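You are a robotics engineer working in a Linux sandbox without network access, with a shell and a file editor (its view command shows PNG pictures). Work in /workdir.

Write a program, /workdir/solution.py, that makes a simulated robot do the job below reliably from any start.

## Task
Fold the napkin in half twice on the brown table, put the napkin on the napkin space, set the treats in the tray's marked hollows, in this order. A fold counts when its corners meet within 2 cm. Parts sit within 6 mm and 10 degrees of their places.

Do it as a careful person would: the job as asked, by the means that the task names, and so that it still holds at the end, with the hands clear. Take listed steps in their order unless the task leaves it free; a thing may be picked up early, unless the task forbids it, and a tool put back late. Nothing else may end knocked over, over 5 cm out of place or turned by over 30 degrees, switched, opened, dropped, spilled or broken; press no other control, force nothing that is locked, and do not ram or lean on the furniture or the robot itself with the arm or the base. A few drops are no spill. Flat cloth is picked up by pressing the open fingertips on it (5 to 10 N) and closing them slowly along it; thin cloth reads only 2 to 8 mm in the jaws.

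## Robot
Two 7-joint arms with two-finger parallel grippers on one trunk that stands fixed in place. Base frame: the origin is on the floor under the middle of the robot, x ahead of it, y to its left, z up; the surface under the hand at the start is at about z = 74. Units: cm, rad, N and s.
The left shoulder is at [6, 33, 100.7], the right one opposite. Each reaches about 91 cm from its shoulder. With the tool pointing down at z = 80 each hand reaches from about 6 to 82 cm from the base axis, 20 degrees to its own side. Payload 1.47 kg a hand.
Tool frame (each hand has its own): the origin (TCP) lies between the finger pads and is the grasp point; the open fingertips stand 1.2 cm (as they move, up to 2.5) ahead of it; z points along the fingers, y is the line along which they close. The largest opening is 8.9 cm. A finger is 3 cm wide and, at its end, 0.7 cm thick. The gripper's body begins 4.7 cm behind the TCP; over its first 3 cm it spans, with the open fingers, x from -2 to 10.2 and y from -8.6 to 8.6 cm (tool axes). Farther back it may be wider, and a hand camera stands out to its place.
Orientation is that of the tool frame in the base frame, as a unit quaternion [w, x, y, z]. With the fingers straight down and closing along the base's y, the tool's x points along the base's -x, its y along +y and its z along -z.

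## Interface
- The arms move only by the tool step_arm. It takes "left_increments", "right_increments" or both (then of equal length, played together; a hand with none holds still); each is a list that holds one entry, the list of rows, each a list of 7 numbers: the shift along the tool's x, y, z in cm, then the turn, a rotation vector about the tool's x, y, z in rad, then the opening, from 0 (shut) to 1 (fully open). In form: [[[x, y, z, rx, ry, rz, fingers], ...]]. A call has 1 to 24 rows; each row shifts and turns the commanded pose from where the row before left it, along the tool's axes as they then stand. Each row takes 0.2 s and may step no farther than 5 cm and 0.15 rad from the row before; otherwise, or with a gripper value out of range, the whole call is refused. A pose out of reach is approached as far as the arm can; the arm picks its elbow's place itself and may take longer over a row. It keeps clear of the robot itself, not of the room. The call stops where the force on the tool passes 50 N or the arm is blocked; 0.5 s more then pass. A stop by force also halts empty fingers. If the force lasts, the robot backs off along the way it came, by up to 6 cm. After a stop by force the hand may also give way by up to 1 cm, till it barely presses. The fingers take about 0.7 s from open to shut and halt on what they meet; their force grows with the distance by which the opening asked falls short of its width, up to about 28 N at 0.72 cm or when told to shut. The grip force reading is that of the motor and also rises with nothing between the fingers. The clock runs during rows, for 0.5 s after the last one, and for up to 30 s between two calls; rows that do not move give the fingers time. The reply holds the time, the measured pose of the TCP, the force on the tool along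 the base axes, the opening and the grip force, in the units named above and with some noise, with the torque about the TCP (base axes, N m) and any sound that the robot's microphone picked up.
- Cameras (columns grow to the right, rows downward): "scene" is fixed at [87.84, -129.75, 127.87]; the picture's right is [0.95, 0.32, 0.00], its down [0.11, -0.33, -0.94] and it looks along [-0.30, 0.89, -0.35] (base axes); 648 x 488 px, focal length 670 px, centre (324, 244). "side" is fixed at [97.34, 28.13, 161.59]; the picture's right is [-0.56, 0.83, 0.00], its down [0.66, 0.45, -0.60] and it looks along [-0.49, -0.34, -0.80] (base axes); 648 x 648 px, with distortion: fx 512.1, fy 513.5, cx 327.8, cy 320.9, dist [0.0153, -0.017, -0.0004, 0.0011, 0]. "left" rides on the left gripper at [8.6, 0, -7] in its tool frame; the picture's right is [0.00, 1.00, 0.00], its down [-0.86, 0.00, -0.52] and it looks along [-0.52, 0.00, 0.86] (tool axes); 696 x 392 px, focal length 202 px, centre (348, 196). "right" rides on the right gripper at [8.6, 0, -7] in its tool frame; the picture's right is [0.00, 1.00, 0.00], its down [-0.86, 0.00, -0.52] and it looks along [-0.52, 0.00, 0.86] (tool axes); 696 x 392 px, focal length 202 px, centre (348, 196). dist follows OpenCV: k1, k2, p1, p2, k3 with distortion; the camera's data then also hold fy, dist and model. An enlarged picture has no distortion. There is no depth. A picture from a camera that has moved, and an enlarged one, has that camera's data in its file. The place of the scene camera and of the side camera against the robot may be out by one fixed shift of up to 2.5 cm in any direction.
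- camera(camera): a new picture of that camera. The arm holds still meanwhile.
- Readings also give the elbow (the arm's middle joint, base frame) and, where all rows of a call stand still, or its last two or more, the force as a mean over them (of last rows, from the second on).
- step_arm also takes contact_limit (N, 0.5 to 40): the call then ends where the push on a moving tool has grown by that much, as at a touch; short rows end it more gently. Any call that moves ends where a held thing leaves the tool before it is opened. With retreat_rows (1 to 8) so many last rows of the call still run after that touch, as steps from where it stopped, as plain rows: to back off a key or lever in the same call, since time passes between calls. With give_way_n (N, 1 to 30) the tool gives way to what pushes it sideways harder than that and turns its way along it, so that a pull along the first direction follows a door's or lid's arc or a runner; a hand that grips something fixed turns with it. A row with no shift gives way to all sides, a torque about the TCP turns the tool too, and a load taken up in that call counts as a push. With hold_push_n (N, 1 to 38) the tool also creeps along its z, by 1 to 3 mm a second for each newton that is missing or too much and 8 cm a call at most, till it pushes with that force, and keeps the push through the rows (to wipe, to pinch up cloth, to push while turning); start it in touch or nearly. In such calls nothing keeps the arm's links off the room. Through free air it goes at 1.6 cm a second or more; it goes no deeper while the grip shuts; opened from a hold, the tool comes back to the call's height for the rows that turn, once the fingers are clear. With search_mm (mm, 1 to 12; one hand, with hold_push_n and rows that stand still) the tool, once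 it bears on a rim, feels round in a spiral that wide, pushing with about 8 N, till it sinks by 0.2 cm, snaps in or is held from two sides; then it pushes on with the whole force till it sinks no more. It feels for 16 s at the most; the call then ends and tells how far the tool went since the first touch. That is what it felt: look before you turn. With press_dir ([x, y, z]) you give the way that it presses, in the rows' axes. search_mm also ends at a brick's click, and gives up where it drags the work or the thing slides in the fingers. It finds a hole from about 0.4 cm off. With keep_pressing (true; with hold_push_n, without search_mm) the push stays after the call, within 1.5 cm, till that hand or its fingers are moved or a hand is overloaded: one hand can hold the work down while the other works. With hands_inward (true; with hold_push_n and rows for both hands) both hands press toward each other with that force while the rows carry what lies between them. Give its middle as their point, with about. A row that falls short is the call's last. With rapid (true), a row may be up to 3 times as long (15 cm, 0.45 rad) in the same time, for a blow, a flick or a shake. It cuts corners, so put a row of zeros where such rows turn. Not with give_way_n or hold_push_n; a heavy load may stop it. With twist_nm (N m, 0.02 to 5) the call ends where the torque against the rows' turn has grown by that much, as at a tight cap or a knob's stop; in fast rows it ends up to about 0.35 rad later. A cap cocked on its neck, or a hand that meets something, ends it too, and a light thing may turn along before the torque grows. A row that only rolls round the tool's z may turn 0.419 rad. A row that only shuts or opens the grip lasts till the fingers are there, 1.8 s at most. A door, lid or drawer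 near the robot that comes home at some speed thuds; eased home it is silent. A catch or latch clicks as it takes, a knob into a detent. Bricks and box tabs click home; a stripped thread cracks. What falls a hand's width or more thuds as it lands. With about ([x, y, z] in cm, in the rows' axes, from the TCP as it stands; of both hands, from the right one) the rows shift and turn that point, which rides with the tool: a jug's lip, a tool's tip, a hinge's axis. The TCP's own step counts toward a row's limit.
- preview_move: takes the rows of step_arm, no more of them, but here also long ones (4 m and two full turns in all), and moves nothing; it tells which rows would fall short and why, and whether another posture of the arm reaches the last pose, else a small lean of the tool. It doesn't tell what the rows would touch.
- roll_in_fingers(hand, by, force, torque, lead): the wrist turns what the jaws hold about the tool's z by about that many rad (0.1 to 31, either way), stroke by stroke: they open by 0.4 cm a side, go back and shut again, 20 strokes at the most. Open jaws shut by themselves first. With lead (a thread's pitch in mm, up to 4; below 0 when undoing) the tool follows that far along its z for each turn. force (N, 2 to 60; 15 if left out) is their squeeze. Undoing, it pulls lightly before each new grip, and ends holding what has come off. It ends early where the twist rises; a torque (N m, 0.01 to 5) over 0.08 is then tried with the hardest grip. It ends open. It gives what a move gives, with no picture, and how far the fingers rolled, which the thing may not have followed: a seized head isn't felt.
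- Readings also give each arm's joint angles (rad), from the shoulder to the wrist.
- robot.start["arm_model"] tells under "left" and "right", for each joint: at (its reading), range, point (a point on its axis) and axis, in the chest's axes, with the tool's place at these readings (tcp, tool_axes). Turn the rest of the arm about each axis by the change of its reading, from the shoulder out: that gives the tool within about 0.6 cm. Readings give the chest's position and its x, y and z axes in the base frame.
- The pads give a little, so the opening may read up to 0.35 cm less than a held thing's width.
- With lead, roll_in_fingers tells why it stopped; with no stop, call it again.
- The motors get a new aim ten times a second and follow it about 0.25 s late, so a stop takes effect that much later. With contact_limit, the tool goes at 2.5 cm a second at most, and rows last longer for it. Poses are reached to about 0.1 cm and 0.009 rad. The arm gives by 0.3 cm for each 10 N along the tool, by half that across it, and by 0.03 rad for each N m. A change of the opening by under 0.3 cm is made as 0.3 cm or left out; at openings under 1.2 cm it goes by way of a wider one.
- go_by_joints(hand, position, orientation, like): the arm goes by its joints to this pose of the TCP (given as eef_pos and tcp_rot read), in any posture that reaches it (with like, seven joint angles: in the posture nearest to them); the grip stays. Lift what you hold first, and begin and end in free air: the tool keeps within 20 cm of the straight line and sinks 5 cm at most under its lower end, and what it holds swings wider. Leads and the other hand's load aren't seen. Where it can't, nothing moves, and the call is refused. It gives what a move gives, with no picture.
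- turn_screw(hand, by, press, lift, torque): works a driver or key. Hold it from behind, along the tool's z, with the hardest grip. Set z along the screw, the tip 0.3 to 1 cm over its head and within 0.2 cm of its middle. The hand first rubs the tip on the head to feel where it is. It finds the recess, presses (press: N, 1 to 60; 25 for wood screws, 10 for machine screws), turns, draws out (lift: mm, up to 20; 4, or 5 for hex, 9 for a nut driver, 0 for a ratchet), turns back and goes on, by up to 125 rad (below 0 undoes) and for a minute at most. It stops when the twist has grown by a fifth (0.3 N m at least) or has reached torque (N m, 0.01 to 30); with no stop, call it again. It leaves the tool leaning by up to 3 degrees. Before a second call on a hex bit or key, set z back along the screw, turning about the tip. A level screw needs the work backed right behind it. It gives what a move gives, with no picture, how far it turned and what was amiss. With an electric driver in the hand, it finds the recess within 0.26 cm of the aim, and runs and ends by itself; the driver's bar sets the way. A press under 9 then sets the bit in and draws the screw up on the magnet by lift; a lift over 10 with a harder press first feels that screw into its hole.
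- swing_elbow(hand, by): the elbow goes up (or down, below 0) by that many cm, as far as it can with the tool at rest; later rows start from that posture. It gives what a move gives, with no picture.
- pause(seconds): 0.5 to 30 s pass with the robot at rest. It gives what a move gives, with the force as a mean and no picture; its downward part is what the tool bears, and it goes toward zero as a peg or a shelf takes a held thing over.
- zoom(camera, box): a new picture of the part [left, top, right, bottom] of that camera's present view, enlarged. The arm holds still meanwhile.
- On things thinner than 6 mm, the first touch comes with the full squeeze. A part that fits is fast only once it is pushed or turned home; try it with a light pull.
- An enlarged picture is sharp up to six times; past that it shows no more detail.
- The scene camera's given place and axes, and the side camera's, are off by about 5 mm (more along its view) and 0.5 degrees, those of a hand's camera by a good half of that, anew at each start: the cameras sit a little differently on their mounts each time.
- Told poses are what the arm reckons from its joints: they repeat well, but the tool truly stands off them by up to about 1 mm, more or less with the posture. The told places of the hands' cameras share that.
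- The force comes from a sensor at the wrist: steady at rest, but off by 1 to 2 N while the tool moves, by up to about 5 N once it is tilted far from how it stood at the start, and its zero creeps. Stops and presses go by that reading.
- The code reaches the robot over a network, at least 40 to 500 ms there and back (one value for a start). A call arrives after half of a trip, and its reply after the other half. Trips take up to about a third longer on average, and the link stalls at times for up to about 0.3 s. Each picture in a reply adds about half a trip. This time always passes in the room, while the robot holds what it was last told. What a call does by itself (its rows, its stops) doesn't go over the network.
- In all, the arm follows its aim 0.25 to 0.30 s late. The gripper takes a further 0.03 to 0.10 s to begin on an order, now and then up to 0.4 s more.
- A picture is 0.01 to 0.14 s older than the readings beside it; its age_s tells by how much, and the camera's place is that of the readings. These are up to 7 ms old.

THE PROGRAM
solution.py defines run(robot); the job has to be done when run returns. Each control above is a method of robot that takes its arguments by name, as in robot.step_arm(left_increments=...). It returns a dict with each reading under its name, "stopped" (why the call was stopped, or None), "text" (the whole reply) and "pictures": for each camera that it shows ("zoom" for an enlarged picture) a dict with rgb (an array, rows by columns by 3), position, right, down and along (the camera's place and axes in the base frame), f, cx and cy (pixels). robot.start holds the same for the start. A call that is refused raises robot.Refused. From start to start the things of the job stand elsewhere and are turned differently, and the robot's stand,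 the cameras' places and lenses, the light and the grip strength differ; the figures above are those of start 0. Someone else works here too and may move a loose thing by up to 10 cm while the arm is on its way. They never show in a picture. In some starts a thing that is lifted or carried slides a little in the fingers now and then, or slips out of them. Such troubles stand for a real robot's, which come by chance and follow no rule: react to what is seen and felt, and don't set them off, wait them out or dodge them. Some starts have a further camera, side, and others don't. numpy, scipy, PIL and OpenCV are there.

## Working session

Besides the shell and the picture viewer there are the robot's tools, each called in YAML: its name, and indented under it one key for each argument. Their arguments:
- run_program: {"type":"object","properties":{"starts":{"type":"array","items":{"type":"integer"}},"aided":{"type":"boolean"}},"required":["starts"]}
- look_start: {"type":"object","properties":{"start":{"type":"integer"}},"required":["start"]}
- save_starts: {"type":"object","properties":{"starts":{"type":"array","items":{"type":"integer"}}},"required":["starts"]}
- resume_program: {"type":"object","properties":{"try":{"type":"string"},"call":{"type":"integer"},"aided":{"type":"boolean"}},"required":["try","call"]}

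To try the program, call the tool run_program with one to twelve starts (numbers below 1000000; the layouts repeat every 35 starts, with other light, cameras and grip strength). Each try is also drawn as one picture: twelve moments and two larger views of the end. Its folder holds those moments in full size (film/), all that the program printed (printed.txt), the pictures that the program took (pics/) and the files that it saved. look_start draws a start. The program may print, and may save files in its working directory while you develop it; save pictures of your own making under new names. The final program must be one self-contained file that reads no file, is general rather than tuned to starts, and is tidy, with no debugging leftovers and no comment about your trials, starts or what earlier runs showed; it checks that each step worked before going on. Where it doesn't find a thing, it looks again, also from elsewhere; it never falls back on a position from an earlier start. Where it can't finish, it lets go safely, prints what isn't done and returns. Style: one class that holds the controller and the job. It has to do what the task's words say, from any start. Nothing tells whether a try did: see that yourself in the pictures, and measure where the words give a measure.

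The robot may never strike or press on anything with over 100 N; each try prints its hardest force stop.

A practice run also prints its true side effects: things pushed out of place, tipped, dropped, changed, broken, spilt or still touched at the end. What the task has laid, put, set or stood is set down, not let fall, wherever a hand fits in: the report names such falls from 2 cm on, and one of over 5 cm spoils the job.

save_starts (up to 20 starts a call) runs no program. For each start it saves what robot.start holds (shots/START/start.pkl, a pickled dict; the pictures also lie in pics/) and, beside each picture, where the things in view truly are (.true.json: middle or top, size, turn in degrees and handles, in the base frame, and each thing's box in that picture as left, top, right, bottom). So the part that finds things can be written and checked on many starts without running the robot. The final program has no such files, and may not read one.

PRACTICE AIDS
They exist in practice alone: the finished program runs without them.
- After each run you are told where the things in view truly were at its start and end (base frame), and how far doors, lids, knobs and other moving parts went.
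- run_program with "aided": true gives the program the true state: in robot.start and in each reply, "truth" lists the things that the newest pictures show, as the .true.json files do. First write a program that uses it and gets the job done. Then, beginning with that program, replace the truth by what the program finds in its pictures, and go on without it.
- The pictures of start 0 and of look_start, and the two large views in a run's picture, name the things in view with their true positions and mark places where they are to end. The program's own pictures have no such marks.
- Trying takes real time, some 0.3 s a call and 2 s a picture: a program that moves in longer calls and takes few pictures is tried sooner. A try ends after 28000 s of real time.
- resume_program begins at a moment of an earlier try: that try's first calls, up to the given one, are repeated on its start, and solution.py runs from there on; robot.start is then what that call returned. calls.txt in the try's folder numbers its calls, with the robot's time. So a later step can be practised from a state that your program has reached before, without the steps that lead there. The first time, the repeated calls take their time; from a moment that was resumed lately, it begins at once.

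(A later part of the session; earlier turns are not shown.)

View /workdir/v/m.png

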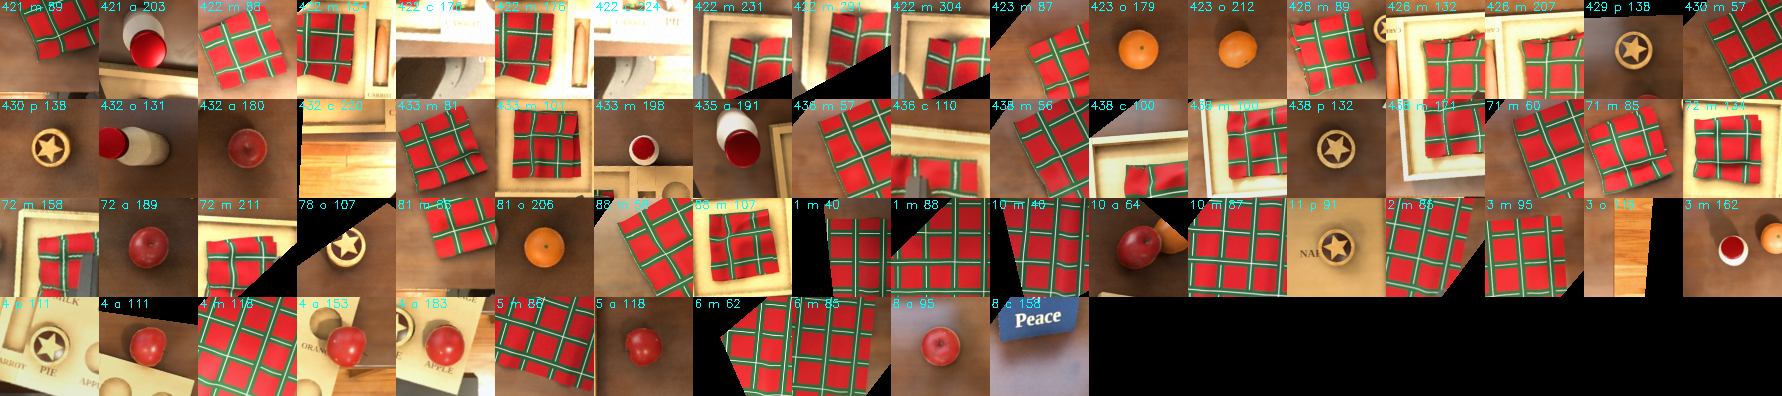

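```bash
cd /workdir && ls && wc -l src/*.py
```

```text
__pycache__
al.py
ana.py
build.py
cl.py
core.py
corr.py
counter.txt
data.py
dev.py
exp
kin.py
means.py
modes.py
mont.py
mounts.pkl
pics
prep.py
runs
shots
solution.py
src
stage.py
start0
stats.py
t1.py
t10.py
t11.py
t12.py
t2.py
t3.py
t4.py
t5.py
t6.py
t7.py
t8.py
t9.py
tools_truth.py
tplan.py
tplan2.py
tv.py
v
  260 src/a_head.py
  123 src/b_motion.py
   68 src/c_camera.py
   58 src/d_napkin_vision.py
  121 src/e_thing_vision.py
   57 src/f_survey.py
  193 src/g_cloth.py
  255 src/h_treats.py
   33 src/i_job.py
 1168 total
```

```bash
cd /workdir && cat src/a_head.py src/b_motion.py src/c_camera.py
```

```text
"""Fold a napkin twice, lay it on its space in the tray, then set the treats in their hollows."""
import functools
import itertools
from collections import namedtuple

import cv2
import numpy as np
from scipy import ndimage, optimize
from scipy.spatial.transform import Rotation

HANDS = ('left', 'right')
UP = np.array([0., 0., 1.])
TABLE = 74.0
FULL_OPENING = 8.89
CAMERA_IN_TOOL = np.array([8.6, 0., -7.])
CLEAR_RAY = np.array([-0.24, 0., 0.97])  # middle of the view that the fingers leave free (tool axes)
REST_POSTURE = np.array([0., 0., 0., 2., 0., 1., 0.])
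HANDY = np.array([42., 12.])  # where both hands work with ease
MOUNT_ERROR = np.array([0.25, 0.25, 0.3, 0.005, 0.005, 0.005])  # usual shift and turn of a hand camera

NAPKIN, PITCH, BAND = 32.0, 6.4, 1.8  # side, and spacing and width of its green bands


class Failed(Exception):
    """A step could not be done."""


def heading(degrees):
    return np.array([np.cos(np.radians(degrees)), np.sin(np.radians(degrees)), 0.])


def bearing(v):
    return np.degrees(np.arctan2(v[1], v[0]))


def wrap(degrees, period=360.):
    return (degrees + period / 2) % period - period / 2


def tilt(direction):
    return np.degrees(np.arccos(np.clip(direction[2], -1, 1)))


def at(point, z):
    return np.array([point[0], point[1], z], float)


def apart(a, b):
    return np.hypot(a[0] - b[0], a[1] - b[1])


def turn(axis, degrees):
    return Rotation.from_rotvec(np.asarray(axis) * np.radians(degrees)).as_matrix()


def leaning(toward, degrees):
    """Rotation that tips the hand's body toward a bearing."""
    return turn(heading(toward + 90), degrees)


def pointing_down(camera_side):
    """Tool axes with the fingers straight down and the camera on the given bearing."""
    return np.stack([heading(camera_side), heading(camera_side - 90), -UP], axis=1)


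def tip_ahead(opening):
    """How far the fingertips stand ahead of the TCP."""
    return np.interp(opening, [0, 3, 4.5, 6, 7, 8, 8.9], [2.5, 2.47, 2.36, 2.15, 1.9, 1.6, 1.2])


def redness(rgb):
    return (rgb[..., 0] - rgb[..., 1]) / (rgb[..., 0] + rgb[..., 1] + 20)


def plaid(along, across):
    """The napkin's redness at these distances from a crossing of its bands."""
    band = [np.clip(0.5 + 5 * (BAND / 2 - np.abs(wrap(d, PITCH))), 0, 1) for d in (along[:, None], across[None, :])]
    return (0.6 - np.maximum(*band)).astype(np.float32)


def best_match(image, template):
    """Correlation of the template's best fit and the (row, column) of its middle there."""
    scores = cv2.matchTemplate(np.nan_to_num(image, nan=0.15), template, cv2.TM_CCOEFF_NORMED)
    row, column = np.unravel_index(scores.argmax(), scores.shape)
    scores = np.pad(scores, 1, mode='reflect')
    lines = scores[row:row + 3, column + 1], scores[row + 1, column:column + 3]
    fraction = [0.5 * (a - c) / min(a - 2 * b + c, -1e-6) for a, b, c in lines]
    return scores.max(), np.array([row, column]) + fraction + (np.array(template.shape) - 1) / 2


def place_of(places, index):
    return places[0, 0] + index[0] * (places[1, 0] - places[0, 0]) + index[1] * (places[0, 1] - places[0, 0])


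def brightness(rgb):
    return np.log(rgb[..., 1] + rgb[..., 2] + 40)


def yellowness(rgb):
    return 1.5 * np.log(rgb[..., 0] + rgb[..., 1] + 40)


def warmth(rgb):
    return np.log(np.maximum(rgb[..., 0] - rgb[..., 2], 0) + 40)


def depth_of_colour(rgb):
    return 2 * np.log((rgb[..., 0] + 20) / (rgb[..., 1] + rgb[..., 2] + 40))


def ring(radius, sign=1, centre=(0, 0)):
    """Outline rows (x, y, nx, ny); the normals point inward for sign 1."""
    out = np.array([heading(a)[:2] for a in np.arange(0, 360, 10)])
    return np.c_[centre + radius * out, -sign * out]


def polygon(corners, sign=1):
    """Outline rows of a counter-clockwise polygon."""
    rows = []
    for a, b in zip(np.array(corners, float), np.roll(corners, -1, axis=0)):
        length = np.linalg.norm(b - a)
        normal = sign * np.array([a[1] - b[1], b[0] - a[0]]) / length
        count = int(np.ceil(length / 0.6))
        rows += [np.r_[a + (b - a) * (n + 0.5) / count, normal] for n in range(count)]
    return np.array(rows)


def rectangle(length, width, sign=1, centre=(0, 0)):
    return polygon(np.array([(-1, -1), (1, -1), (1, 1), (-1, 1)]) * [length / 2, width / 2] + centre, sign)


def placed(local, centre, angle):
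    """Points given along and to the left of a bearing, in the base frame."""
    local = np.asarray(local, float)
    return centre + local[..., :1] * heading(angle) + local[..., 1:2] * heading(angle + 90)


def outside(points, centre, angle, size):
    """How far points lie outside a rectangle; below zero within it."""
    local = (points - centre) @ np.c_[heading(angle), heading(angle + 90)]
    return (np.abs(local) - np.divide(size, 2)).max(-1)


# How the hands hold a crease. half: half their spacing; splay: how far each leans outward
# length: cloth that hangs from the fingertips; tilt: their lean as it touches down
# drag, tail: how far it is drawn along while and after it is lowered
Hold = namedtuple('Hold', 'half splay back_to_back length tilt drag tail skew', defaults=[0])
CARRYING = Hold(0.0, {'right': 0}, True, 13.8, 25, 2.5, 1.8)
SCOOP_LEAN, SCOOP_ASIDE = 40, 0.7

# size, result: the napkin before and after; offsets: of each pinch from its even place; marks: the crossings by them
# least: what the jaws read with all layers in them; direction, lean: how it is best laid down
# behind: where its middle then lies from the fingertips; quarter: the turn from there to its new bearing
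Fold = namedtuple('Fold', 'hold size result offsets marks opening least direction lean behind quarter')
OPEN, STRIP, SQUARE = (NAPKIN, NAPKIN), (NAPKIN, NAPKIN / 2), (NAPKIN / 2, NAPKIN / 2)
FIRST_FOLD = Fold(Hold(14.0, {'left': 0, 'right': 0}, False, 13.7, 15, 2.0, 0.7, -5.5), OPEN, STRIP,
                  {'left': (-0.08, 0), 'right': (-0.17, 0)}, {'left': -12.8, 'right': 12.8}, 4.6, 0.08, 110, 35, 5.3, 90)
SECOND_FOLD = Fold(Hold(5.7, {'left': 12, 'right': 12}, True, 11.55, 25, 3.5, 3.0), STRIP, SQUARE,
                   {'left': (-0.56, 0.3), 'right': (-0.56, -0.6)}, {'left': -1.6, 'right': 4.8}, FULL_OPENING, 0.18, 200, 0, 2.9, 0)


def on_crease(hold, middle, toward, lean=0., opening=None):
    """Waypoint with the shut fingertips on a crease that is to be laid down toward a bearing."""
    waypoint = {}
    for hand, splay in hold.splay.items():
        side = toward + (90 if hand == 'right' else -90)
        axes = leaning(toward, lean) @ leaning(side, splay) @ pointing_down(hold.skew + (side if hold.back_to_back else toward - 90))
        tip = middle + hold.half * heading(side) + 1.5 * np.sin(np.radians(splay)) * UP
        waypoint[hand] = tip - tip_ahead(0) * axes[:, 2], axes, opening
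    return waypoint


def laying(hold, start, toward, end, direction, lean):
    """Two lists of (fingertips, bearing, lean): cloth is lifted at start and carried hanging, then laid flat up to end."""
    forward, run = heading(direction), hold.length + hold.drag
    touch = end - (run + hold.tail) * forward
    hanging = touch - 1.5 * forward + (hold.length + 2) * UP
    carried = [(at(start + share * (hanging - start), hanging[2]), toward + share * (direction - toward),
                hold.tilt * share ** 2) for share in np.linspace(0, 1, 9)] + [(hanging, direction, hold.tilt)]
    sinking = [(touch + run * (1 - (1 - share) ** 1.4) * forward + np.interp(share, (0, 1), (hold.length - 0.3, 1.5)) * UP,
                direction, np.interp(share, (0.3, 0.9), (hold.tilt, lean))) for share in np.linspace(0, 1, 9)]
    return carried, sinking + [(end + z * UP, direction, lean) for z in (1.5, 1 + lean / 150)]


def leaving(tip, toward, lean):
    """(fingertips, bearing, lean, opening) by which a crease that has been laid down is let go."""
    steps = [(tip, toward, lean, opening) for opening in np.interp(range(4), (0, 2), (1.3, 4 - lean / 16))]
    return steps + [(tip + ahead * heading(toward) + rise * UP, toward, lean * (rise < 5), None)
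                    for ahead, rise in ((2, 1.8), (2 + lean / 25, 3.7), (3 + lean / 25, 12))]


def scooping(hold, middle, toward, ahead, opening, rise=0.):
    """Waypoint with the lower fingertip just off the table, this far from the napkin's middle toward its crease."""
    axes = on_crease(hold, middle, toward, SCOOP_LEAN)['right'][1]
    lower = leaning(toward, SCOOP_LEAN) @ heading(toward)
    lip = at(middle + ahead * heading(toward), TABLE + 0.08 - 0.7 * lower[2] + rise)
    return {'right': (lip - lower * opening / 2 - axes[:, 2] * tip_ahead(opening), axes, opening)}


def ferrying(start, toward, end, direction, lean, height=0.):
    """Three lists of (fingertips, bearing, lean): scooped cloth is lifted, carried hanging and drawn over a rim to end."""
    rising = [(at(start + ahead * heading(toward), TABLE + z), toward, SCOOP_LEAN)
              for ahead, z in ((0.3, 1.5), (0.3, 4), (-0.5, 7), (-2, 10), (-4, 12.5), (-4.5, 15))]
    sinking = [(at(end - short * heading(direction), TABLE + z), direction, np.interp(short, (5, 13), (lean, SCOOP_LEAN)))
               for short, z in ((22, 15), (20.5, 13), (18.5, 11), (16, 8.7), (13, 6.5), (10, 5), (7, 4), (4, 3.1),
                                (2, 2.6), (0, 2.3), (0, 2))]
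    first, last = rising[-1][0], sinking[0][0]
    hanging = [(at(first + share * (last - first), max(height, last[2])), toward + share * (direction - toward), SCOOP_LEAN)
               for share in np.linspace(0, 1, 7)]
    return rising, hanging, sinking


# outline, level: what is seen from above and how high it lies; bulge: how round it is there; turns: bearings to try
# tint: green's share between blue and red; squeeze: opening asked of the jaws; grip: height of the fingertips
Treat = namedtuple('Treat', 'outline level bulge turns features least tint width squeeze height grip hollow')
CARROT_SIDE = [(-5.8, 0.9), (-4.6, 1.26), (1.2, 1.15), (4.95, 0.85), (5.9, 0.28)]
CARROT = polygon([(x, -y) for x, y in CARROT_SIDE] + CARROT_SIDE[::-1])
PIE = np.r_[ring(2.13, -1), polygon([heading(36 * n)[:2] * (0.95 if n % 2 else 2.0) for n in range(10)])]
TREATS = {
    'carrot': Treat(CARROT, 1.1, 1.1, range(0, 360, 6), [warmth], 0.78, (0.2, 0.6), 2.3, 1.5, 2.5, 0.2, (4.43, 0.)),
    'pie': Treat(PIE, 2.7, 0, range(0, 72, 9), [brightness], 0.45, None, 5.4, 4.9, 2.9, 1.25, (9.62, -4.5)),
    'apple': Treat(ring(2.65), 2.6, 2.8, [0], [redness, depth_of_colour], 0.5, (-0.6, 0.18), 5.5, 4.7, 4.8, 1.3, (17.03, -4.5)),
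    'orange': Treat(ring(2.8), 2.2, 2.2, [0], [warmth, depth_of_colour, yellowness], 0.55, (0.2, 0.8), 5.5, 4.7, 4.4, 1.25, (17.03, 6.2)),
    'milk': Treat(ring(1.62), 10.2, 0, [0], [redness, depth_of_colour], 0.6, (-0.6, 0.18), 4.8, 4.0, 10.4, 4.0, (9.62, 6.2)),
}
STEMS = {'apple': 2.5, 'orange': 2.2}  # how far the dark stalk or calyx lies from the fruit's middle
DIRECTIONS = np.array([turn(UP, 137.508 * n) @ [np.sqrt(1 - z * z), 0, z] for n, z in enumerate(np.linspace(1, -1, 3000))])
TRAY_TOP, TRAY_FLOOR, TRAY_SIZE = TABLE + 1.8, TABLE + 0.8, (41.3, 23.0)
NAPKIN_SPACE, SPACE_SIDE = (-9.15, 0.), 20.85
TRAY_FRAME = np.r_[rectangle(*TRAY_SIZE), rectangle(SPACE_SIDE, SPACE_SIDE, -1, NAPKIN_SPACE),
                   rectangle(3.2, 14, -1, TREATS['carrot'].hollow)]
HOLLOWS = {name: ring(radius, -1, TREATS[name].hollow)
           for name, radius in (('pie', 2.6), ('apple', 2.4), ('orange', 2.4), ('milk', 2.55))}


def in_hand_boxes(opening):
    """The room that a hand takes, as (lowest, highest) corners in the tool's axes."""
    return np.array([((-1.5, -opening / 2 - 1.0, -1), (1.5, opening / 2 + 1.0, 2.5)),
                     ((-2, -opening / 2 - 2.5, -4), (2, opening / 2 + 2.5, -1)),
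                     ((-2, -8.6, -11), (2, 8.6, -4)),
                     ((2, -3, -13), (10.5, 3, -4.7)),
                     ((-4.5, -6.5, -26), (4.5, 6.5, -7.7))])


def surface(name, centre, angle):
    """Points on the sides and top of a treat whose outline lies at this place."""
    treat = TREATS[name]
    shape = CARROT if name == 'carrot' else ring(treat.width / 2)
    sections = [(1, treat.level), (0.6, treat.height)]
    if name == 'milk':
        sections = [(1, 2), (1, 4), (1, 6), (0.8, 8), (0.7, treat.height)]
    return np.concatenate([placed(size * shape[::2, :2], centre + (z - treat.level) * UP, angle)
                           for size, z in sections])


def clearance(position, axes, opening, obstacles):
    local = ((obstacles - position) @ axes)[:, None]
    low, high = in_hand_boxes(opening).transpose(1, 0, 2)
    return np.linalg.norm(np.maximum(np.maximum(low - local, local - high), 0), axis=2).min(initial=99)


class TreatTrayJob:
    def __init__(self, robot):
        self.robot = robot
        self.now = robot.start
        self.chest = np.array(robot.start['chest position'], float)
        self.opening = {h: min(FULL_OPENING, robot.start[h + '_grip_width']) for h in HANDS}
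        self.mount = {h: np.zeros(6) for h in HANDS}
        self.tray = None  # middle, bearing
        self.napkin = None  # middle, bearing, size; its creases lie ahead and to the right
        self.bounds = None  # lowest and highest corner of the area that is known to be table
        self.treats, self.seated = {}, set()

    # ---------------------------------------------------------------- arms

    def call(self, control, **arguments):
        reply = getattr(self.robot, control)(**arguments)
        if 'left_eef_pos' in reply:
            self.now = reply
        return reply

    def pose(self, hand):
        w, x, y, z = self.now[hand + '_tcp_rot']
        return np.array(self.now[hand + '_eef_pos'], float), Rotation.from_quat([x, y, z, w]).as_matrix()

    def width(self, hand):
        return self.now[hand + '_grip_width']

    def shoulder(self, hand):
        return self.chest + self.robot.start['arm_model'][hand]['point'][0]

    def outward(self, hand, point):
        return bearing(point - self.shoulder(hand))

    def spare_reach(self, hand, position, axes):
        """Length left in the arm at this pose, below zero when it is out of reach."""
        span = position - 24.7 * axes[:, 2] - self.shoulder(hand)
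        along = span @ axes[:, 2]
        return 64.9 - np.hypot(along, np.sqrt(span @ span - along ** 2) - 7.6)

    def strain(self, hand, position, axes):
        """By how much a pose is too far from the shoulder, or too near to it or to the rest of the robot."""
        wrist, spare = position - 24.7 * axes[:, 2], self.spare_reach(hand, position, axes)
        other = apart(wrist, self.shoulder(HANDS[hand == 'left']))
        return max(1 - spare, (spare - 42) / 2, (22 - other) / 4,
                   (self.chest[0] + 17 - wrist[0]) / 4 * (abs(wrist[1]) < 33), 0)

    def posture(self, hand, position, axes):
        """Joint angles for a pose, with the elbow up and the wrist far from its limits."""
        model = self.robot.start['arm_model'][hand]
        points, directions = np.array(model['point']) + self.chest, np.array(model['axis'], float)
        low, high = np.array(model['range']).T
        angles = REST_POSTURE.copy()
        for step in range(80):
            rotation, shift, joints = np.eye(3), np.zeros(3), []
            for point, axis, change in zip(points, directions, angles - model['at']):
                joints.append((rotation @ point + shift, rotation @ axis))
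                local = turn(axis, np.degrees(change))
                shift, rotation = shift + rotation @ (point - local @ point), rotation @ local
            tcp = rotation @ (self.chest + model['tcp']) + shift
            twist = Rotation.from_matrix(axes @ np.array(model['tool_axes']) @ rotation.T).as_rotvec()
            error = np.r_[(position - tcp) / 30, twist]
            if step >= 40 and np.linalg.norm(error) < 2e-3:
                break
            jacobian = np.array([np.r_[np.cross(a, tcp - p) / 30, a] for p, a in joints]).T
            inverse = jacobian.T @ np.linalg.inv(jacobian @ jacobian.T + 1e-3 * np.eye(6))
            change = inverse @ error
            if step < 40:
                change += 0.3 * (np.eye(7) - inverse @ jacobian) @ (REST_POSTURE - angles)
            angles = np.clip(angles + change / max(1, np.abs(change).max() / 0.4), low + 0.08, high - 0.08)
        return angles

    def follow(self, waypoints, step=4.0, **options):
        """Move through waypoints {hand: (position, axes, opening or None)}; True if the last was reached."""
        last = {h: self.pose(h) for h in waypoints[0]}
        rows = {h: [] for h in last}
        for waypoint in waypoints:
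            twists = {h: Rotation.from_matrix(last[h][1].T @ waypoint[h][1]).as_rotvec() for h in last}
            count = int(np.ceil(max(max(np.linalg.norm(waypoint[h][0] - last[h][0]) / step,
                                        np.linalg.norm(twists[h]) / 0.14, 0.5) for h in last)))
            for hand, (position, axes, opening) in waypoint.items():
                if opening is not None:
                    self.opening[hand] = opening
                shift, frame = (position - last[hand][0]) / count, last[hand][1]
                for _ in range(count):
                    row = np.r_[frame.T @ shift, twists[hand] / count, self.opening[hand] / FULL_OPENING]
                    rows[hand].append(row.tolist())
                    frame = frame @ Rotation.from_rotvec(twists[hand] / count).as_matrix()
                last[hand] = position, axes
        for first in range(0, len(rows[hand]), 24):
            increments = {h + '_increments': [rows[h][first:first + 24]] for h in rows}
            if self.call('step_arm', **increments, **options)['stopped']:
                return False
        return all(self.is_at(h, *last[h]) for h in last)

    def is_at(self, hand, position, axes):
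        here, frame = self.pose(hand)
        return np.linalg.norm(here - position) < 0.6 and Rotation.from_matrix(frame.T @ axes).magnitude() < 0.05

    def move(self, hand, position, axes=None, opening=None, **options):
        axes = self.pose(hand)[1] if axes is None else axes
        return self.follow([{hand: (position, axes, opening)}], **options)

    def travel(self, hand, position, axes, opening=None):
        """Bring an empty hand to a pose in free air, in a good posture."""
        here, frame = self.pose(hand)
        if here[2] < TABLE + 19:
            self.move(hand, at(here, TABLE + 20))
        high = at(position, max(position[2], TABLE + 20))
        x, y, z, w = Rotation.from_matrix(axes).as_quat().tolist()
        try:
            self.call('go_by_joints', hand=hand, position=high.tolist(), orientation=[w, x, y, z],
                      like=self.posture(hand, high, axes).tolist())
        except self.robot.Refused:
            self.move(hand, high, axes)
        if opening is None and self.is_at(hand, position, axes):
            return True
        return self.follow([{hand: (high, axes, opening)}, {hand: (position, axes, None)}])

    def park(self, hand):
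        side = 1 if hand == 'left' else -1
        self.travel(hand, self.shoulder(hand) + [36, 14 * side, 10], pointing_down(20 * side), FULL_OPENING)

    # ------------------------------------------------------------- cameras

    def projection(self, picture, mount=None):
        """3 x 4 camera matrix of a hand's picture, with the camera's mounting error taken out."""
        mount = self.mount[picture['hand']] if mount is None else mount
        told = np.array([picture['right'], picture['down'], picture['along']])
        axes = Rotation.from_rotvec(mount[3:]).as_matrix() @ told
        lens = np.array([[picture['f'], 0, picture['cx'] - 0.5], [0, picture['f'], picture['cy'] - 0.5], [0, 0, 1]])
        return lens @ np.c_[axes, -axes @ (picture['position'] + told.T @ mount[:3])]

    def pixels(self, picture, points, mount=None):
        matrix = self.projection(picture, mount)
        seen = np.asarray(points) @ matrix[:, :3].T + matrix[:, 3]
        return seen[..., :2] / seen[..., 2:]

    def on_plane(self, picture, pixels, z):
        matrix = self.projection(picture)
        inverse = np.linalg.inv(matrix[:, :3])
        eye = -inverse @ matrix[:, 3]
        pixels = np.asarray(pixels, float)
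        rays = np.concatenate([pixels, np.ones_like(pixels[..., :1])], axis=-1) @ inverse.T
        return eye + rays * (z - eye[2]) / rays[..., 2:]

    def shoot(self, hand, target, radius):
        """Enlarged picture of a ball of this radius round the target, from where the hand is."""
        position, axes = self.pose(hand)
        corners = target + radius * np.array([heading(a) for a in range(0, 360, 30)])
        x, y, z = ((corners - position) @ axes - CAMERA_IN_TOOL).T
        depth = np.maximum(0.856 * z - 0.517 * x, 1)
        lens = self.robot.start['pictures'][hand]
        size = np.array(lens['rgb'].shape[1::-1])
        seen = lens['f'] * np.c_[y, -0.856 * x - 0.517 * z] / depth[:, None] + [lens['cx'], lens['cy']]
        low, high = np.clip(seen.min(0), 0, size), np.clip(seen.max(0), 0, size)
        extent = size * np.clip(np.max((high - low) / size), 1 / 6, 1)
        low = np.clip((low + high - extent) / 2, 0, size - extent)
        reply = self.call('zoom', camera=hand, box=np.r_[low, low + extent].round().astype(int).tolist())
        return dict(reply['pictures']['zoom'], hand=hand)

    def viewpoint(self, hand, target, distance, swing=0., slant=0.):
        """Pose from which the camera sees the target; swing turns the hand, slant leans it aside and out of glare."""
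        out = self.outward(hand, target)
        overhead = leaning(out + 90, slant) @ leaning(out + swing + 180, 14) @ pointing_down(out + swing)
        for lean in range(0, 50, 4):
            axes = leaning(out + 180, lean) @ overhead
            position = target - axes @ (distance * CLEAR_RAY + CAMERA_IN_TOOL)
            if self.spare_reach(hand, position, axes) > 2:
                break
        return position, axes

    def look(self, hand, target, radius, distance, swing=0., slant=0.):
        self.travel(hand, *self.viewpoint(hand, target, distance, swing, slant))
        return self.shoot(hand, target, radius)

    def sample(self, picture, points, blur=0.):
        """Colours at a 2-D array of places, smoothed over about blur cm; NaN outside the picture."""
        image = picture['rgb'].astype(np.float32)
        sigma = blur * picture['f'] / np.linalg.norm(points.reshape(-1, 3).mean(0) - picture['position'])
        if sigma > 0.3:
            image = cv2.GaussianBlur(image, (0, 0), sigma)
        return cv2.remap(image, self.pixels(picture, points).astype(np.float32), None, cv2.INTER_LINEAR,
                         borderValue=(np.nan,) * 3)

    def top_view(self, picture, centre, angle, half, scale):
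        """The picture laid flat on the centre's level: rows run along the bearing, columns to its left."""
        along, across = (np.arange(-round(h * scale), round(h * scale) + 1) / scale for h in half)
        places = centre + along[:, None, None] * heading(angle) + across[None, :, None] * heading(angle + 90)
        return self.sample(picture, places, 0.4 / scale), places
```

```bash
cd /workdir && cat src/d_napkin_vision.py src/e_thing_vision.py src/f_survey.py
```

```text
    # ------------------------------------------------------ seeing the napkin

    def find_napkin(self, picture, size, near, radius, angles):
        """Middle and bearing of the napkin's top layer of this size, on the level of near, or None."""
        along, across = (np.arange(-side / 2 - 1, side / 2 + 1.1, 0.4) for side in size)
        template = plaid(along - (NAPKIN - size[0]) / 2, across + (NAPKIN - size[1]) / 2)
        template[np.abs(along) > size[0] / 2] = template[:, np.abs(across) > size[1] / 2] = 0.2
        fits = []
        for angle in angles:
            view, places = self.top_view(picture, near, angle, np.divide(size, 2) + 1 + radius, 2.5)
            score, index = best_match(redness(view), template)
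            fits.append((score, place_of(places, index), angle))
        score, middle, angle = max(fits, key=lambda fit: fit[0])
        self.note('napkin', size, score, middle, angle)
        return (middle, angle) if score > 0.5 else None

    def stray_cloth(self, picture, middle, angle, size):
        """Area of the red cloth that shows more than a fold's tolerance outside the top layer."""
        view, places = self.top_view(picture, middle, angle, np.divide(size, 2) + 3, 5)
        red, beyond = redness(view), outside(places, middle, angle, size)
        limit = (np.nanpercentile(red[beyond < 0], 75) + np.nanmedian(red[beyond > 2])) / 2
        return np.sum(red[beyond > 2] > limit) / 25

    def crossing(self, picture, near, angle, slack=1.3):
        """The crossing of two bands that lies near a place, on that place's level, or None."""
        steps = np.arange(-2, 2.01, 0.1)
        view, places = self.top_view(picture, near, angle, (2 + slack,) * 2, 10)
        score, index = best_match(redness(view), plaid(steps, steps))
        found = place_of(places, index)
        whole = not np.isnan(view[tuple(slice(max(0, round(i) - 18), round(i) + 19) for i in index)]).any()
        return found if score > 0.7 and whole and np.abs(index / 10 - 2 - slack).max() < slack - 0.05 else None

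    def calibrate(self, hand, pictures, middle, angle):
        """Find how a hand's camera truly sits on its mount, from several views of the plaid."""
        grid = np.array([middle + PITCH * (i * heading(angle) + k * heading(angle + 90))
                         for i in range(-2, 3) for k in range(-2, 3)])
        sightings = []
        for picture in pictures:
            found = [self.crossing(picture, place, angle) for place in grid]
            seen = [n for n, place in enumerate(found) if place is not None]
            if len(seen) >= 6:
                sightings.append((picture, seen, self.pixels(picture, [found[n] for n in seen])))

        def residuals(values):
            mount, offsets = values[:6] * MOUNT_ERROR, values[6:].reshape(-1, 3)
            parts = [values[:6], (offsets / [20, 20, 0.05]).ravel()]
            for picture, seen, pixels in sightings:
                weight = np.linalg.norm(picture['position'] - middle) / picture['f'] / 0.03
                parts.append((self.pixels(picture, (grid + offsets)[seen], mount) - pixels).ravel() * weight)
            return np.concatenate(parts)

        fit = optimize.least_squares(residuals, np.zeros(6 + grid.size), method='lm')
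        fit = optimize.least_squares(residuals, fit.x, loss='soft_l1', x_scale='jac', max_nfev=30)
        if len(sightings) < 3 or np.median(np.abs(fit.fun)) > 2 or np.abs(fit.x[:6]).max() > 5:
            return False
        self.mount[hand] = fit.x[:6] * MOUNT_ERROR
        return True

    # -------------------------------------------- seeing the tray and treats

    def candidates(self, picture, outline, feature, near, radius, angles):
        """Likely (score, centre, bearing) of an outline within a radius of a place, the best first."""
        scale = 3
        reach = int(np.ceil(np.linalg.norm(outline[:, :2], axis=1).max() * scale)) + 1
        view, places = self.top_view(picture, near, 0, (radius + reach / scale,) * 2, scale)
        slope = np.stack([ndimage.gaussian_filter(feature(view), 0.9, order=o, truncate=3) for o in ((1, 0), (0, 1))], -1)
        slope = np.nan_to_num(slope / np.sqrt((slope ** 2).sum(-1, keepdims=True) + (0.15 / scale) ** 2))
        scores = []
        for angle in angles:
            kernel = np.zeros((2 * reach + 1, 2 * reach + 1, 2), np.float32)
            cells = np.round(placed(outline, 0, angle)[:, :2] * scale).astype(int) + reach
            np.add.at(kernel, tuple(cells.T), placed(outline[:, 2:], 0, angle)[:, :2] / len(outline))
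            scores.append(cv2.matchTemplate(slope.astype(np.float32), kernel, cv2.TM_CCORR))
        best, turned = np.max(scores, axis=0), np.argmax(scores, axis=0)
        peaks = np.argwhere((best == ndimage.maximum_filter(best, 2 * scale + 1)) & (best > 0.25))
        found = [(best[r, c], places[r + reach, c + reach], angles[turned[r, c]]) for r, c in peaks]
        return sorted(found, key=lambda one: -one[0])[:40]

    def snap(self, picture, outline, feature, centre, angle, bulge=0.):
        """Fit an outline to the edges near it; gives the share of it that is seen, the centre and the bearing."""
        leverage = outline[:, 0] * outline[:, 3] - outline[:, 1] * outline[:, 2]
        sight = centre - picture['position']
        for span in (0.7, 0.4, 0.3):
            offsets = np.arange(-span, span + 0.01, 0.025)
            normals = placed(outline[:, 2:], 0, angle)
            swell = bulge * (np.hypot(1, normals @ sight / sight[2]) - 1)
            lines = placed(outline, centre, angle)[:, None] + (offsets - swell[:, None])[..., None] * normals[:, None]
            rise = np.gradient(feature(self.sample(picture, lines, 0.06)), 0.025, axis=1)
            in_view = max(np.isfinite(rise).all(1).sum(), 0.6 * len(outline))
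            rise = ndimage.gaussian_filter1d(np.nan_to_num(rise), 2, axis=1)
            gaps, strength = offsets[rise.argmax(1)], np.clip(rise.max(1) / 0.6, 0, 1) ** 2
            effect = np.c_[normals[:, :2], leverage, np.ones(len(outline))]
            change, weight = np.zeros(4), strength
            for tolerance in (0.4, 0.2, 0.1, 0.07, 0.07):
                change = np.linalg.solve(effect.T * weight @ effect + 0.05 * np.eye(4), effect.T * weight @ gaps)
                weight = strength / (1 + ((gaps - effect @ change) / tolerance) ** 2)
            centre, angle = centre + at(change, 0), angle + np.degrees(change[2])
        seen = (np.abs(gaps - effect @ change) < 0.15) & (strength > 0.15)
        return seen.sum() / in_view * (-0.2 - 0.12 * (bulge > 0) < change[3] < 0.22), centre, angle

    def find_tray(self, picture, near, radius):
        """Enter the tray's place if the picture shows it; the treats that sit in it go along."""
        outline = np.concatenate([TRAY_FRAME] + [HOLLOWS[name] for name in HOLLOWS if name not in self.seated])
        angles = self.tray[1] + np.arange(-36, 37, 2.) if self.tray else np.arange(0, 360, 2.)
        found = self.candidates(picture, outline, brightness, at(near, TRAY_TOP), radius, angles)
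        fits = [self.snap(picture, outline, brightness, centre, angle + flip)
                for _, centre, angle in found[:3] for flip in ((0,) if self.tray else (0, 180))]
        share, *tray = max(fits, key=lambda fit: fit[0], default=(0,))
        self.note('tray', share, self.tray and tray and (tray[0] - self.tray[0], tray[1] - self.tray[1]))
        if share > 0.5:
            self.tray = tuple(tray)
            for name in self.seated:
                self.treats[name] = self.hollow(name, TRAY_FLOOR + TREATS[name].level), self.tray[1] + 90
        return share > 0.5

    def looks_like(self, picture, name, centre, angle):
        """Whether the colours within a found outline are those of the treat."""
        treat = TREATS[name]
        if name == 'pie':
            star, filling = ([centre + r * heading(angle + a + 72 * n) for n in range(5)] for r, a in ((0.8, 0), (1.6, 36)))
            light, dark = np.median(self.sample(picture, np.array([star, filling]))[..., 1], axis=1)
            return dark < 0.62 * light
        if name == 'apple':
            red, green, _ = self.sample(picture, placed(ring(3.1)[None], centre, 0))[0].T
            if np.mean(green > 1.1 * red) > 0.25:  # a square of the plaid
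                return False
        if name == 'milk':
            red, green, blue = self.sample(picture, placed(ring(2.2)[None], centre - 5.2 * UP, 0))[0].T
            if np.mean((blue > 0.55 * red) & (green > 0.7 * red) & (green > 70)) < 0.4:
                return False
        inside = placed(np.array([0.35, 0.55, 0.75])[:, None, None] * treat.outline[:, :2], centre, angle)
        red, green, blue = self.sample(picture, inside).T
        if name == 'orange' and np.percentile(red, 10) < 0.55 * np.percentile(red, 85):
            return False
        tint, glare = (green - blue) / np.maximum(red - blue, 1), red > 240
        coloured = red > np.where(glare, 1.3, 1.6) * blue
        return np.mean(coloured & (treat.tint[0] < tint) & (tint < treat.tint[1] * np.where(glare, 1.2, 1))) > 0.55

    def find_treat(self, picture, name, near, radius, floor=TABLE, allowed=lambda place: True):
        """(centre, bearing) of a treat that stands on the given floor near a place, or None."""
        treat, fits = TREATS[name], []
        near = at(near, floor + treat.level)
        for feature in treat.features:
            found = self.candidates(picture, treat.outline, feature, near, radius, treat.turns)
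            for score, centre, angle in [one for one in found if one[0] > treat.least and allowed(one[1])][:6]:
                if self.looks_like(picture, name, centre, angle):
                    share, centre, angle = self.snap(picture, treat.outline, feature, centre, angle, treat.bulge)
                    if share > 0.65:
                        fits.append((score + share, centre, angle))
        return max(fits, key=lambda fit: fit[0])[1:] if fits else None

    def stem_evidence(self, picture, name, centre):
        """For each of DIRECTIONS, how much the picture speaks for or against the fruit's stem lying that way."""
        treat = TREATS[name]
        centre = max((self.snap(picture, treat.outline, feature, centre, 0, treat.bulge) for feature in treat.features),
                     key=lambda fit: fit[0])[1]
        sight = picture['position'] - centre
        scale = picture['f'] / np.linalg.norm(sight)
        red = np.log(ndimage.gaussian_filter(picture['rgb'][..., 0] + 20., 0.04 * scale))
        dark = ndimage.maximum_filter(ndimage.black_tophat(red, int(0.8 * scale)), int(0.3 * scale) | 1)
        dark = ndimage.gaussian_filter(np.minimum(dark, 0.4), 0.12 * scale)
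        seen = self.sample(dict(picture, rgb=dark), (centre + STEMS[name] * DIRECTIONS)[None])[0]
        facing = np.clip(3 * DIRECTIONS @ sight / np.linalg.norm(sight), 0, 1)
        return facing * np.nan_to_num(seen - 0.15)

    def on_tray(self, point):
        return outside(point, *self.tray, TRAY_SIZE) < 0

    def on_bare_table(self, point):
        return not self.on_tray(point) and outside(point, *self.napkin) > 1

    def note_treats(self, picture, near):
        """Enter the treats that a wide view shows on the bare table; gives their names."""
        found = {name: self.find_treat(picture, name, near, 45, allowed=self.on_bare_table)
                 for name in TREATS if name not in self.seated}
        found = {name: place for name, place in found.items() if place}
        self.treats.update(found)
        return set(found)

    # ---------------------------------------------------------- looking round

    def survey(self):
        """Find the napkin, the tray and the treats, and calibrate both hand cameras on the napkin."""
        self.park('right')
        for x, y in (52, 22), (45, 40), (62, 5), (45, -5):
            left_view = self.look('left', np.array([x, y, TABLE]), 30, 56)
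            napkin = self.find_napkin(left_view, OPEN, np.array([x, y, TABLE]), 28, range(135, 225, 2))
            if napkin:
                break
        else:
            raise Failed('I cannot find the napkin')
        for hand in HANDS:
            if hand == 'right':
                self.park('left')
            for attempt in range(3):
                middle, angle = napkin
                sideways = heading(self.outward(hand, middle) + 90)
                views = []
                for shift, distance, swing in (-7, 42, -90), (0, 30, 0), (7, 42, 90), (-8, 48, 20):
                    self.travel(hand, *self.viewpoint(hand, middle + shift * sideways, distance + 2 * attempt, swing))
                    views.append(self.shoot(hand, middle, 19))
                if self.calibrate(hand, views, middle, angle):
                    break
                view = self.look(hand, middle, 30, 50)
                napkin = self.find_napkin(view, OPEN, middle, 15, range(135, 225, 2)) or napkin
        for x, y in (52, -25), (45, -45), (45, -5), (65, -25):
            right_view = self.look('right', np.array([x, y, TABLE]), 30, 56)
            if self.find_tray(right_view, (x, y), 32):
                break
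        else:
            raise Failed('I cannot find the tray')
        self.napkin = *napkin, OPEN
        self.note_treats(right_view, (x + 10, y))
        self.refresh(list(TREATS))
        things = np.r_[placed(rectangle(*OPEN), *napkin), self.things()]
        self.bounds = things[:, :2].min(0), things[:, :2].max(0)

    def view_tray(self, along=0., distance=44):
        """Look at the tray afresh, aiming this far along it from its middle; gives the picture."""
        for farther, swing in (0, 0), (10, 40), (14, -40):
            target = placed((along, 0), *self.tray)
            view = self.look('right', target, 0.6 * (distance + farther), distance + farther, swing)
            if self.find_tray(view, self.tray[0], 12 + farther):
                return view
        raise Failed('I cannot find the tray any more')

    def hollow(self, name, z):
        return at(placed(TREATS[name].hollow, *self.tray), z)

    def obstacles(self, but=None):
        return np.concatenate([np.zeros((0, 3))] + [surface(name, *place) for name, place in self.treats.items()
                                                    if name != but])

    def things(self, but=None):
        return np.r_[self.obstacles(but), placed(rectangle(*TRAY_SIZE)[::3], *self.tray)]
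```

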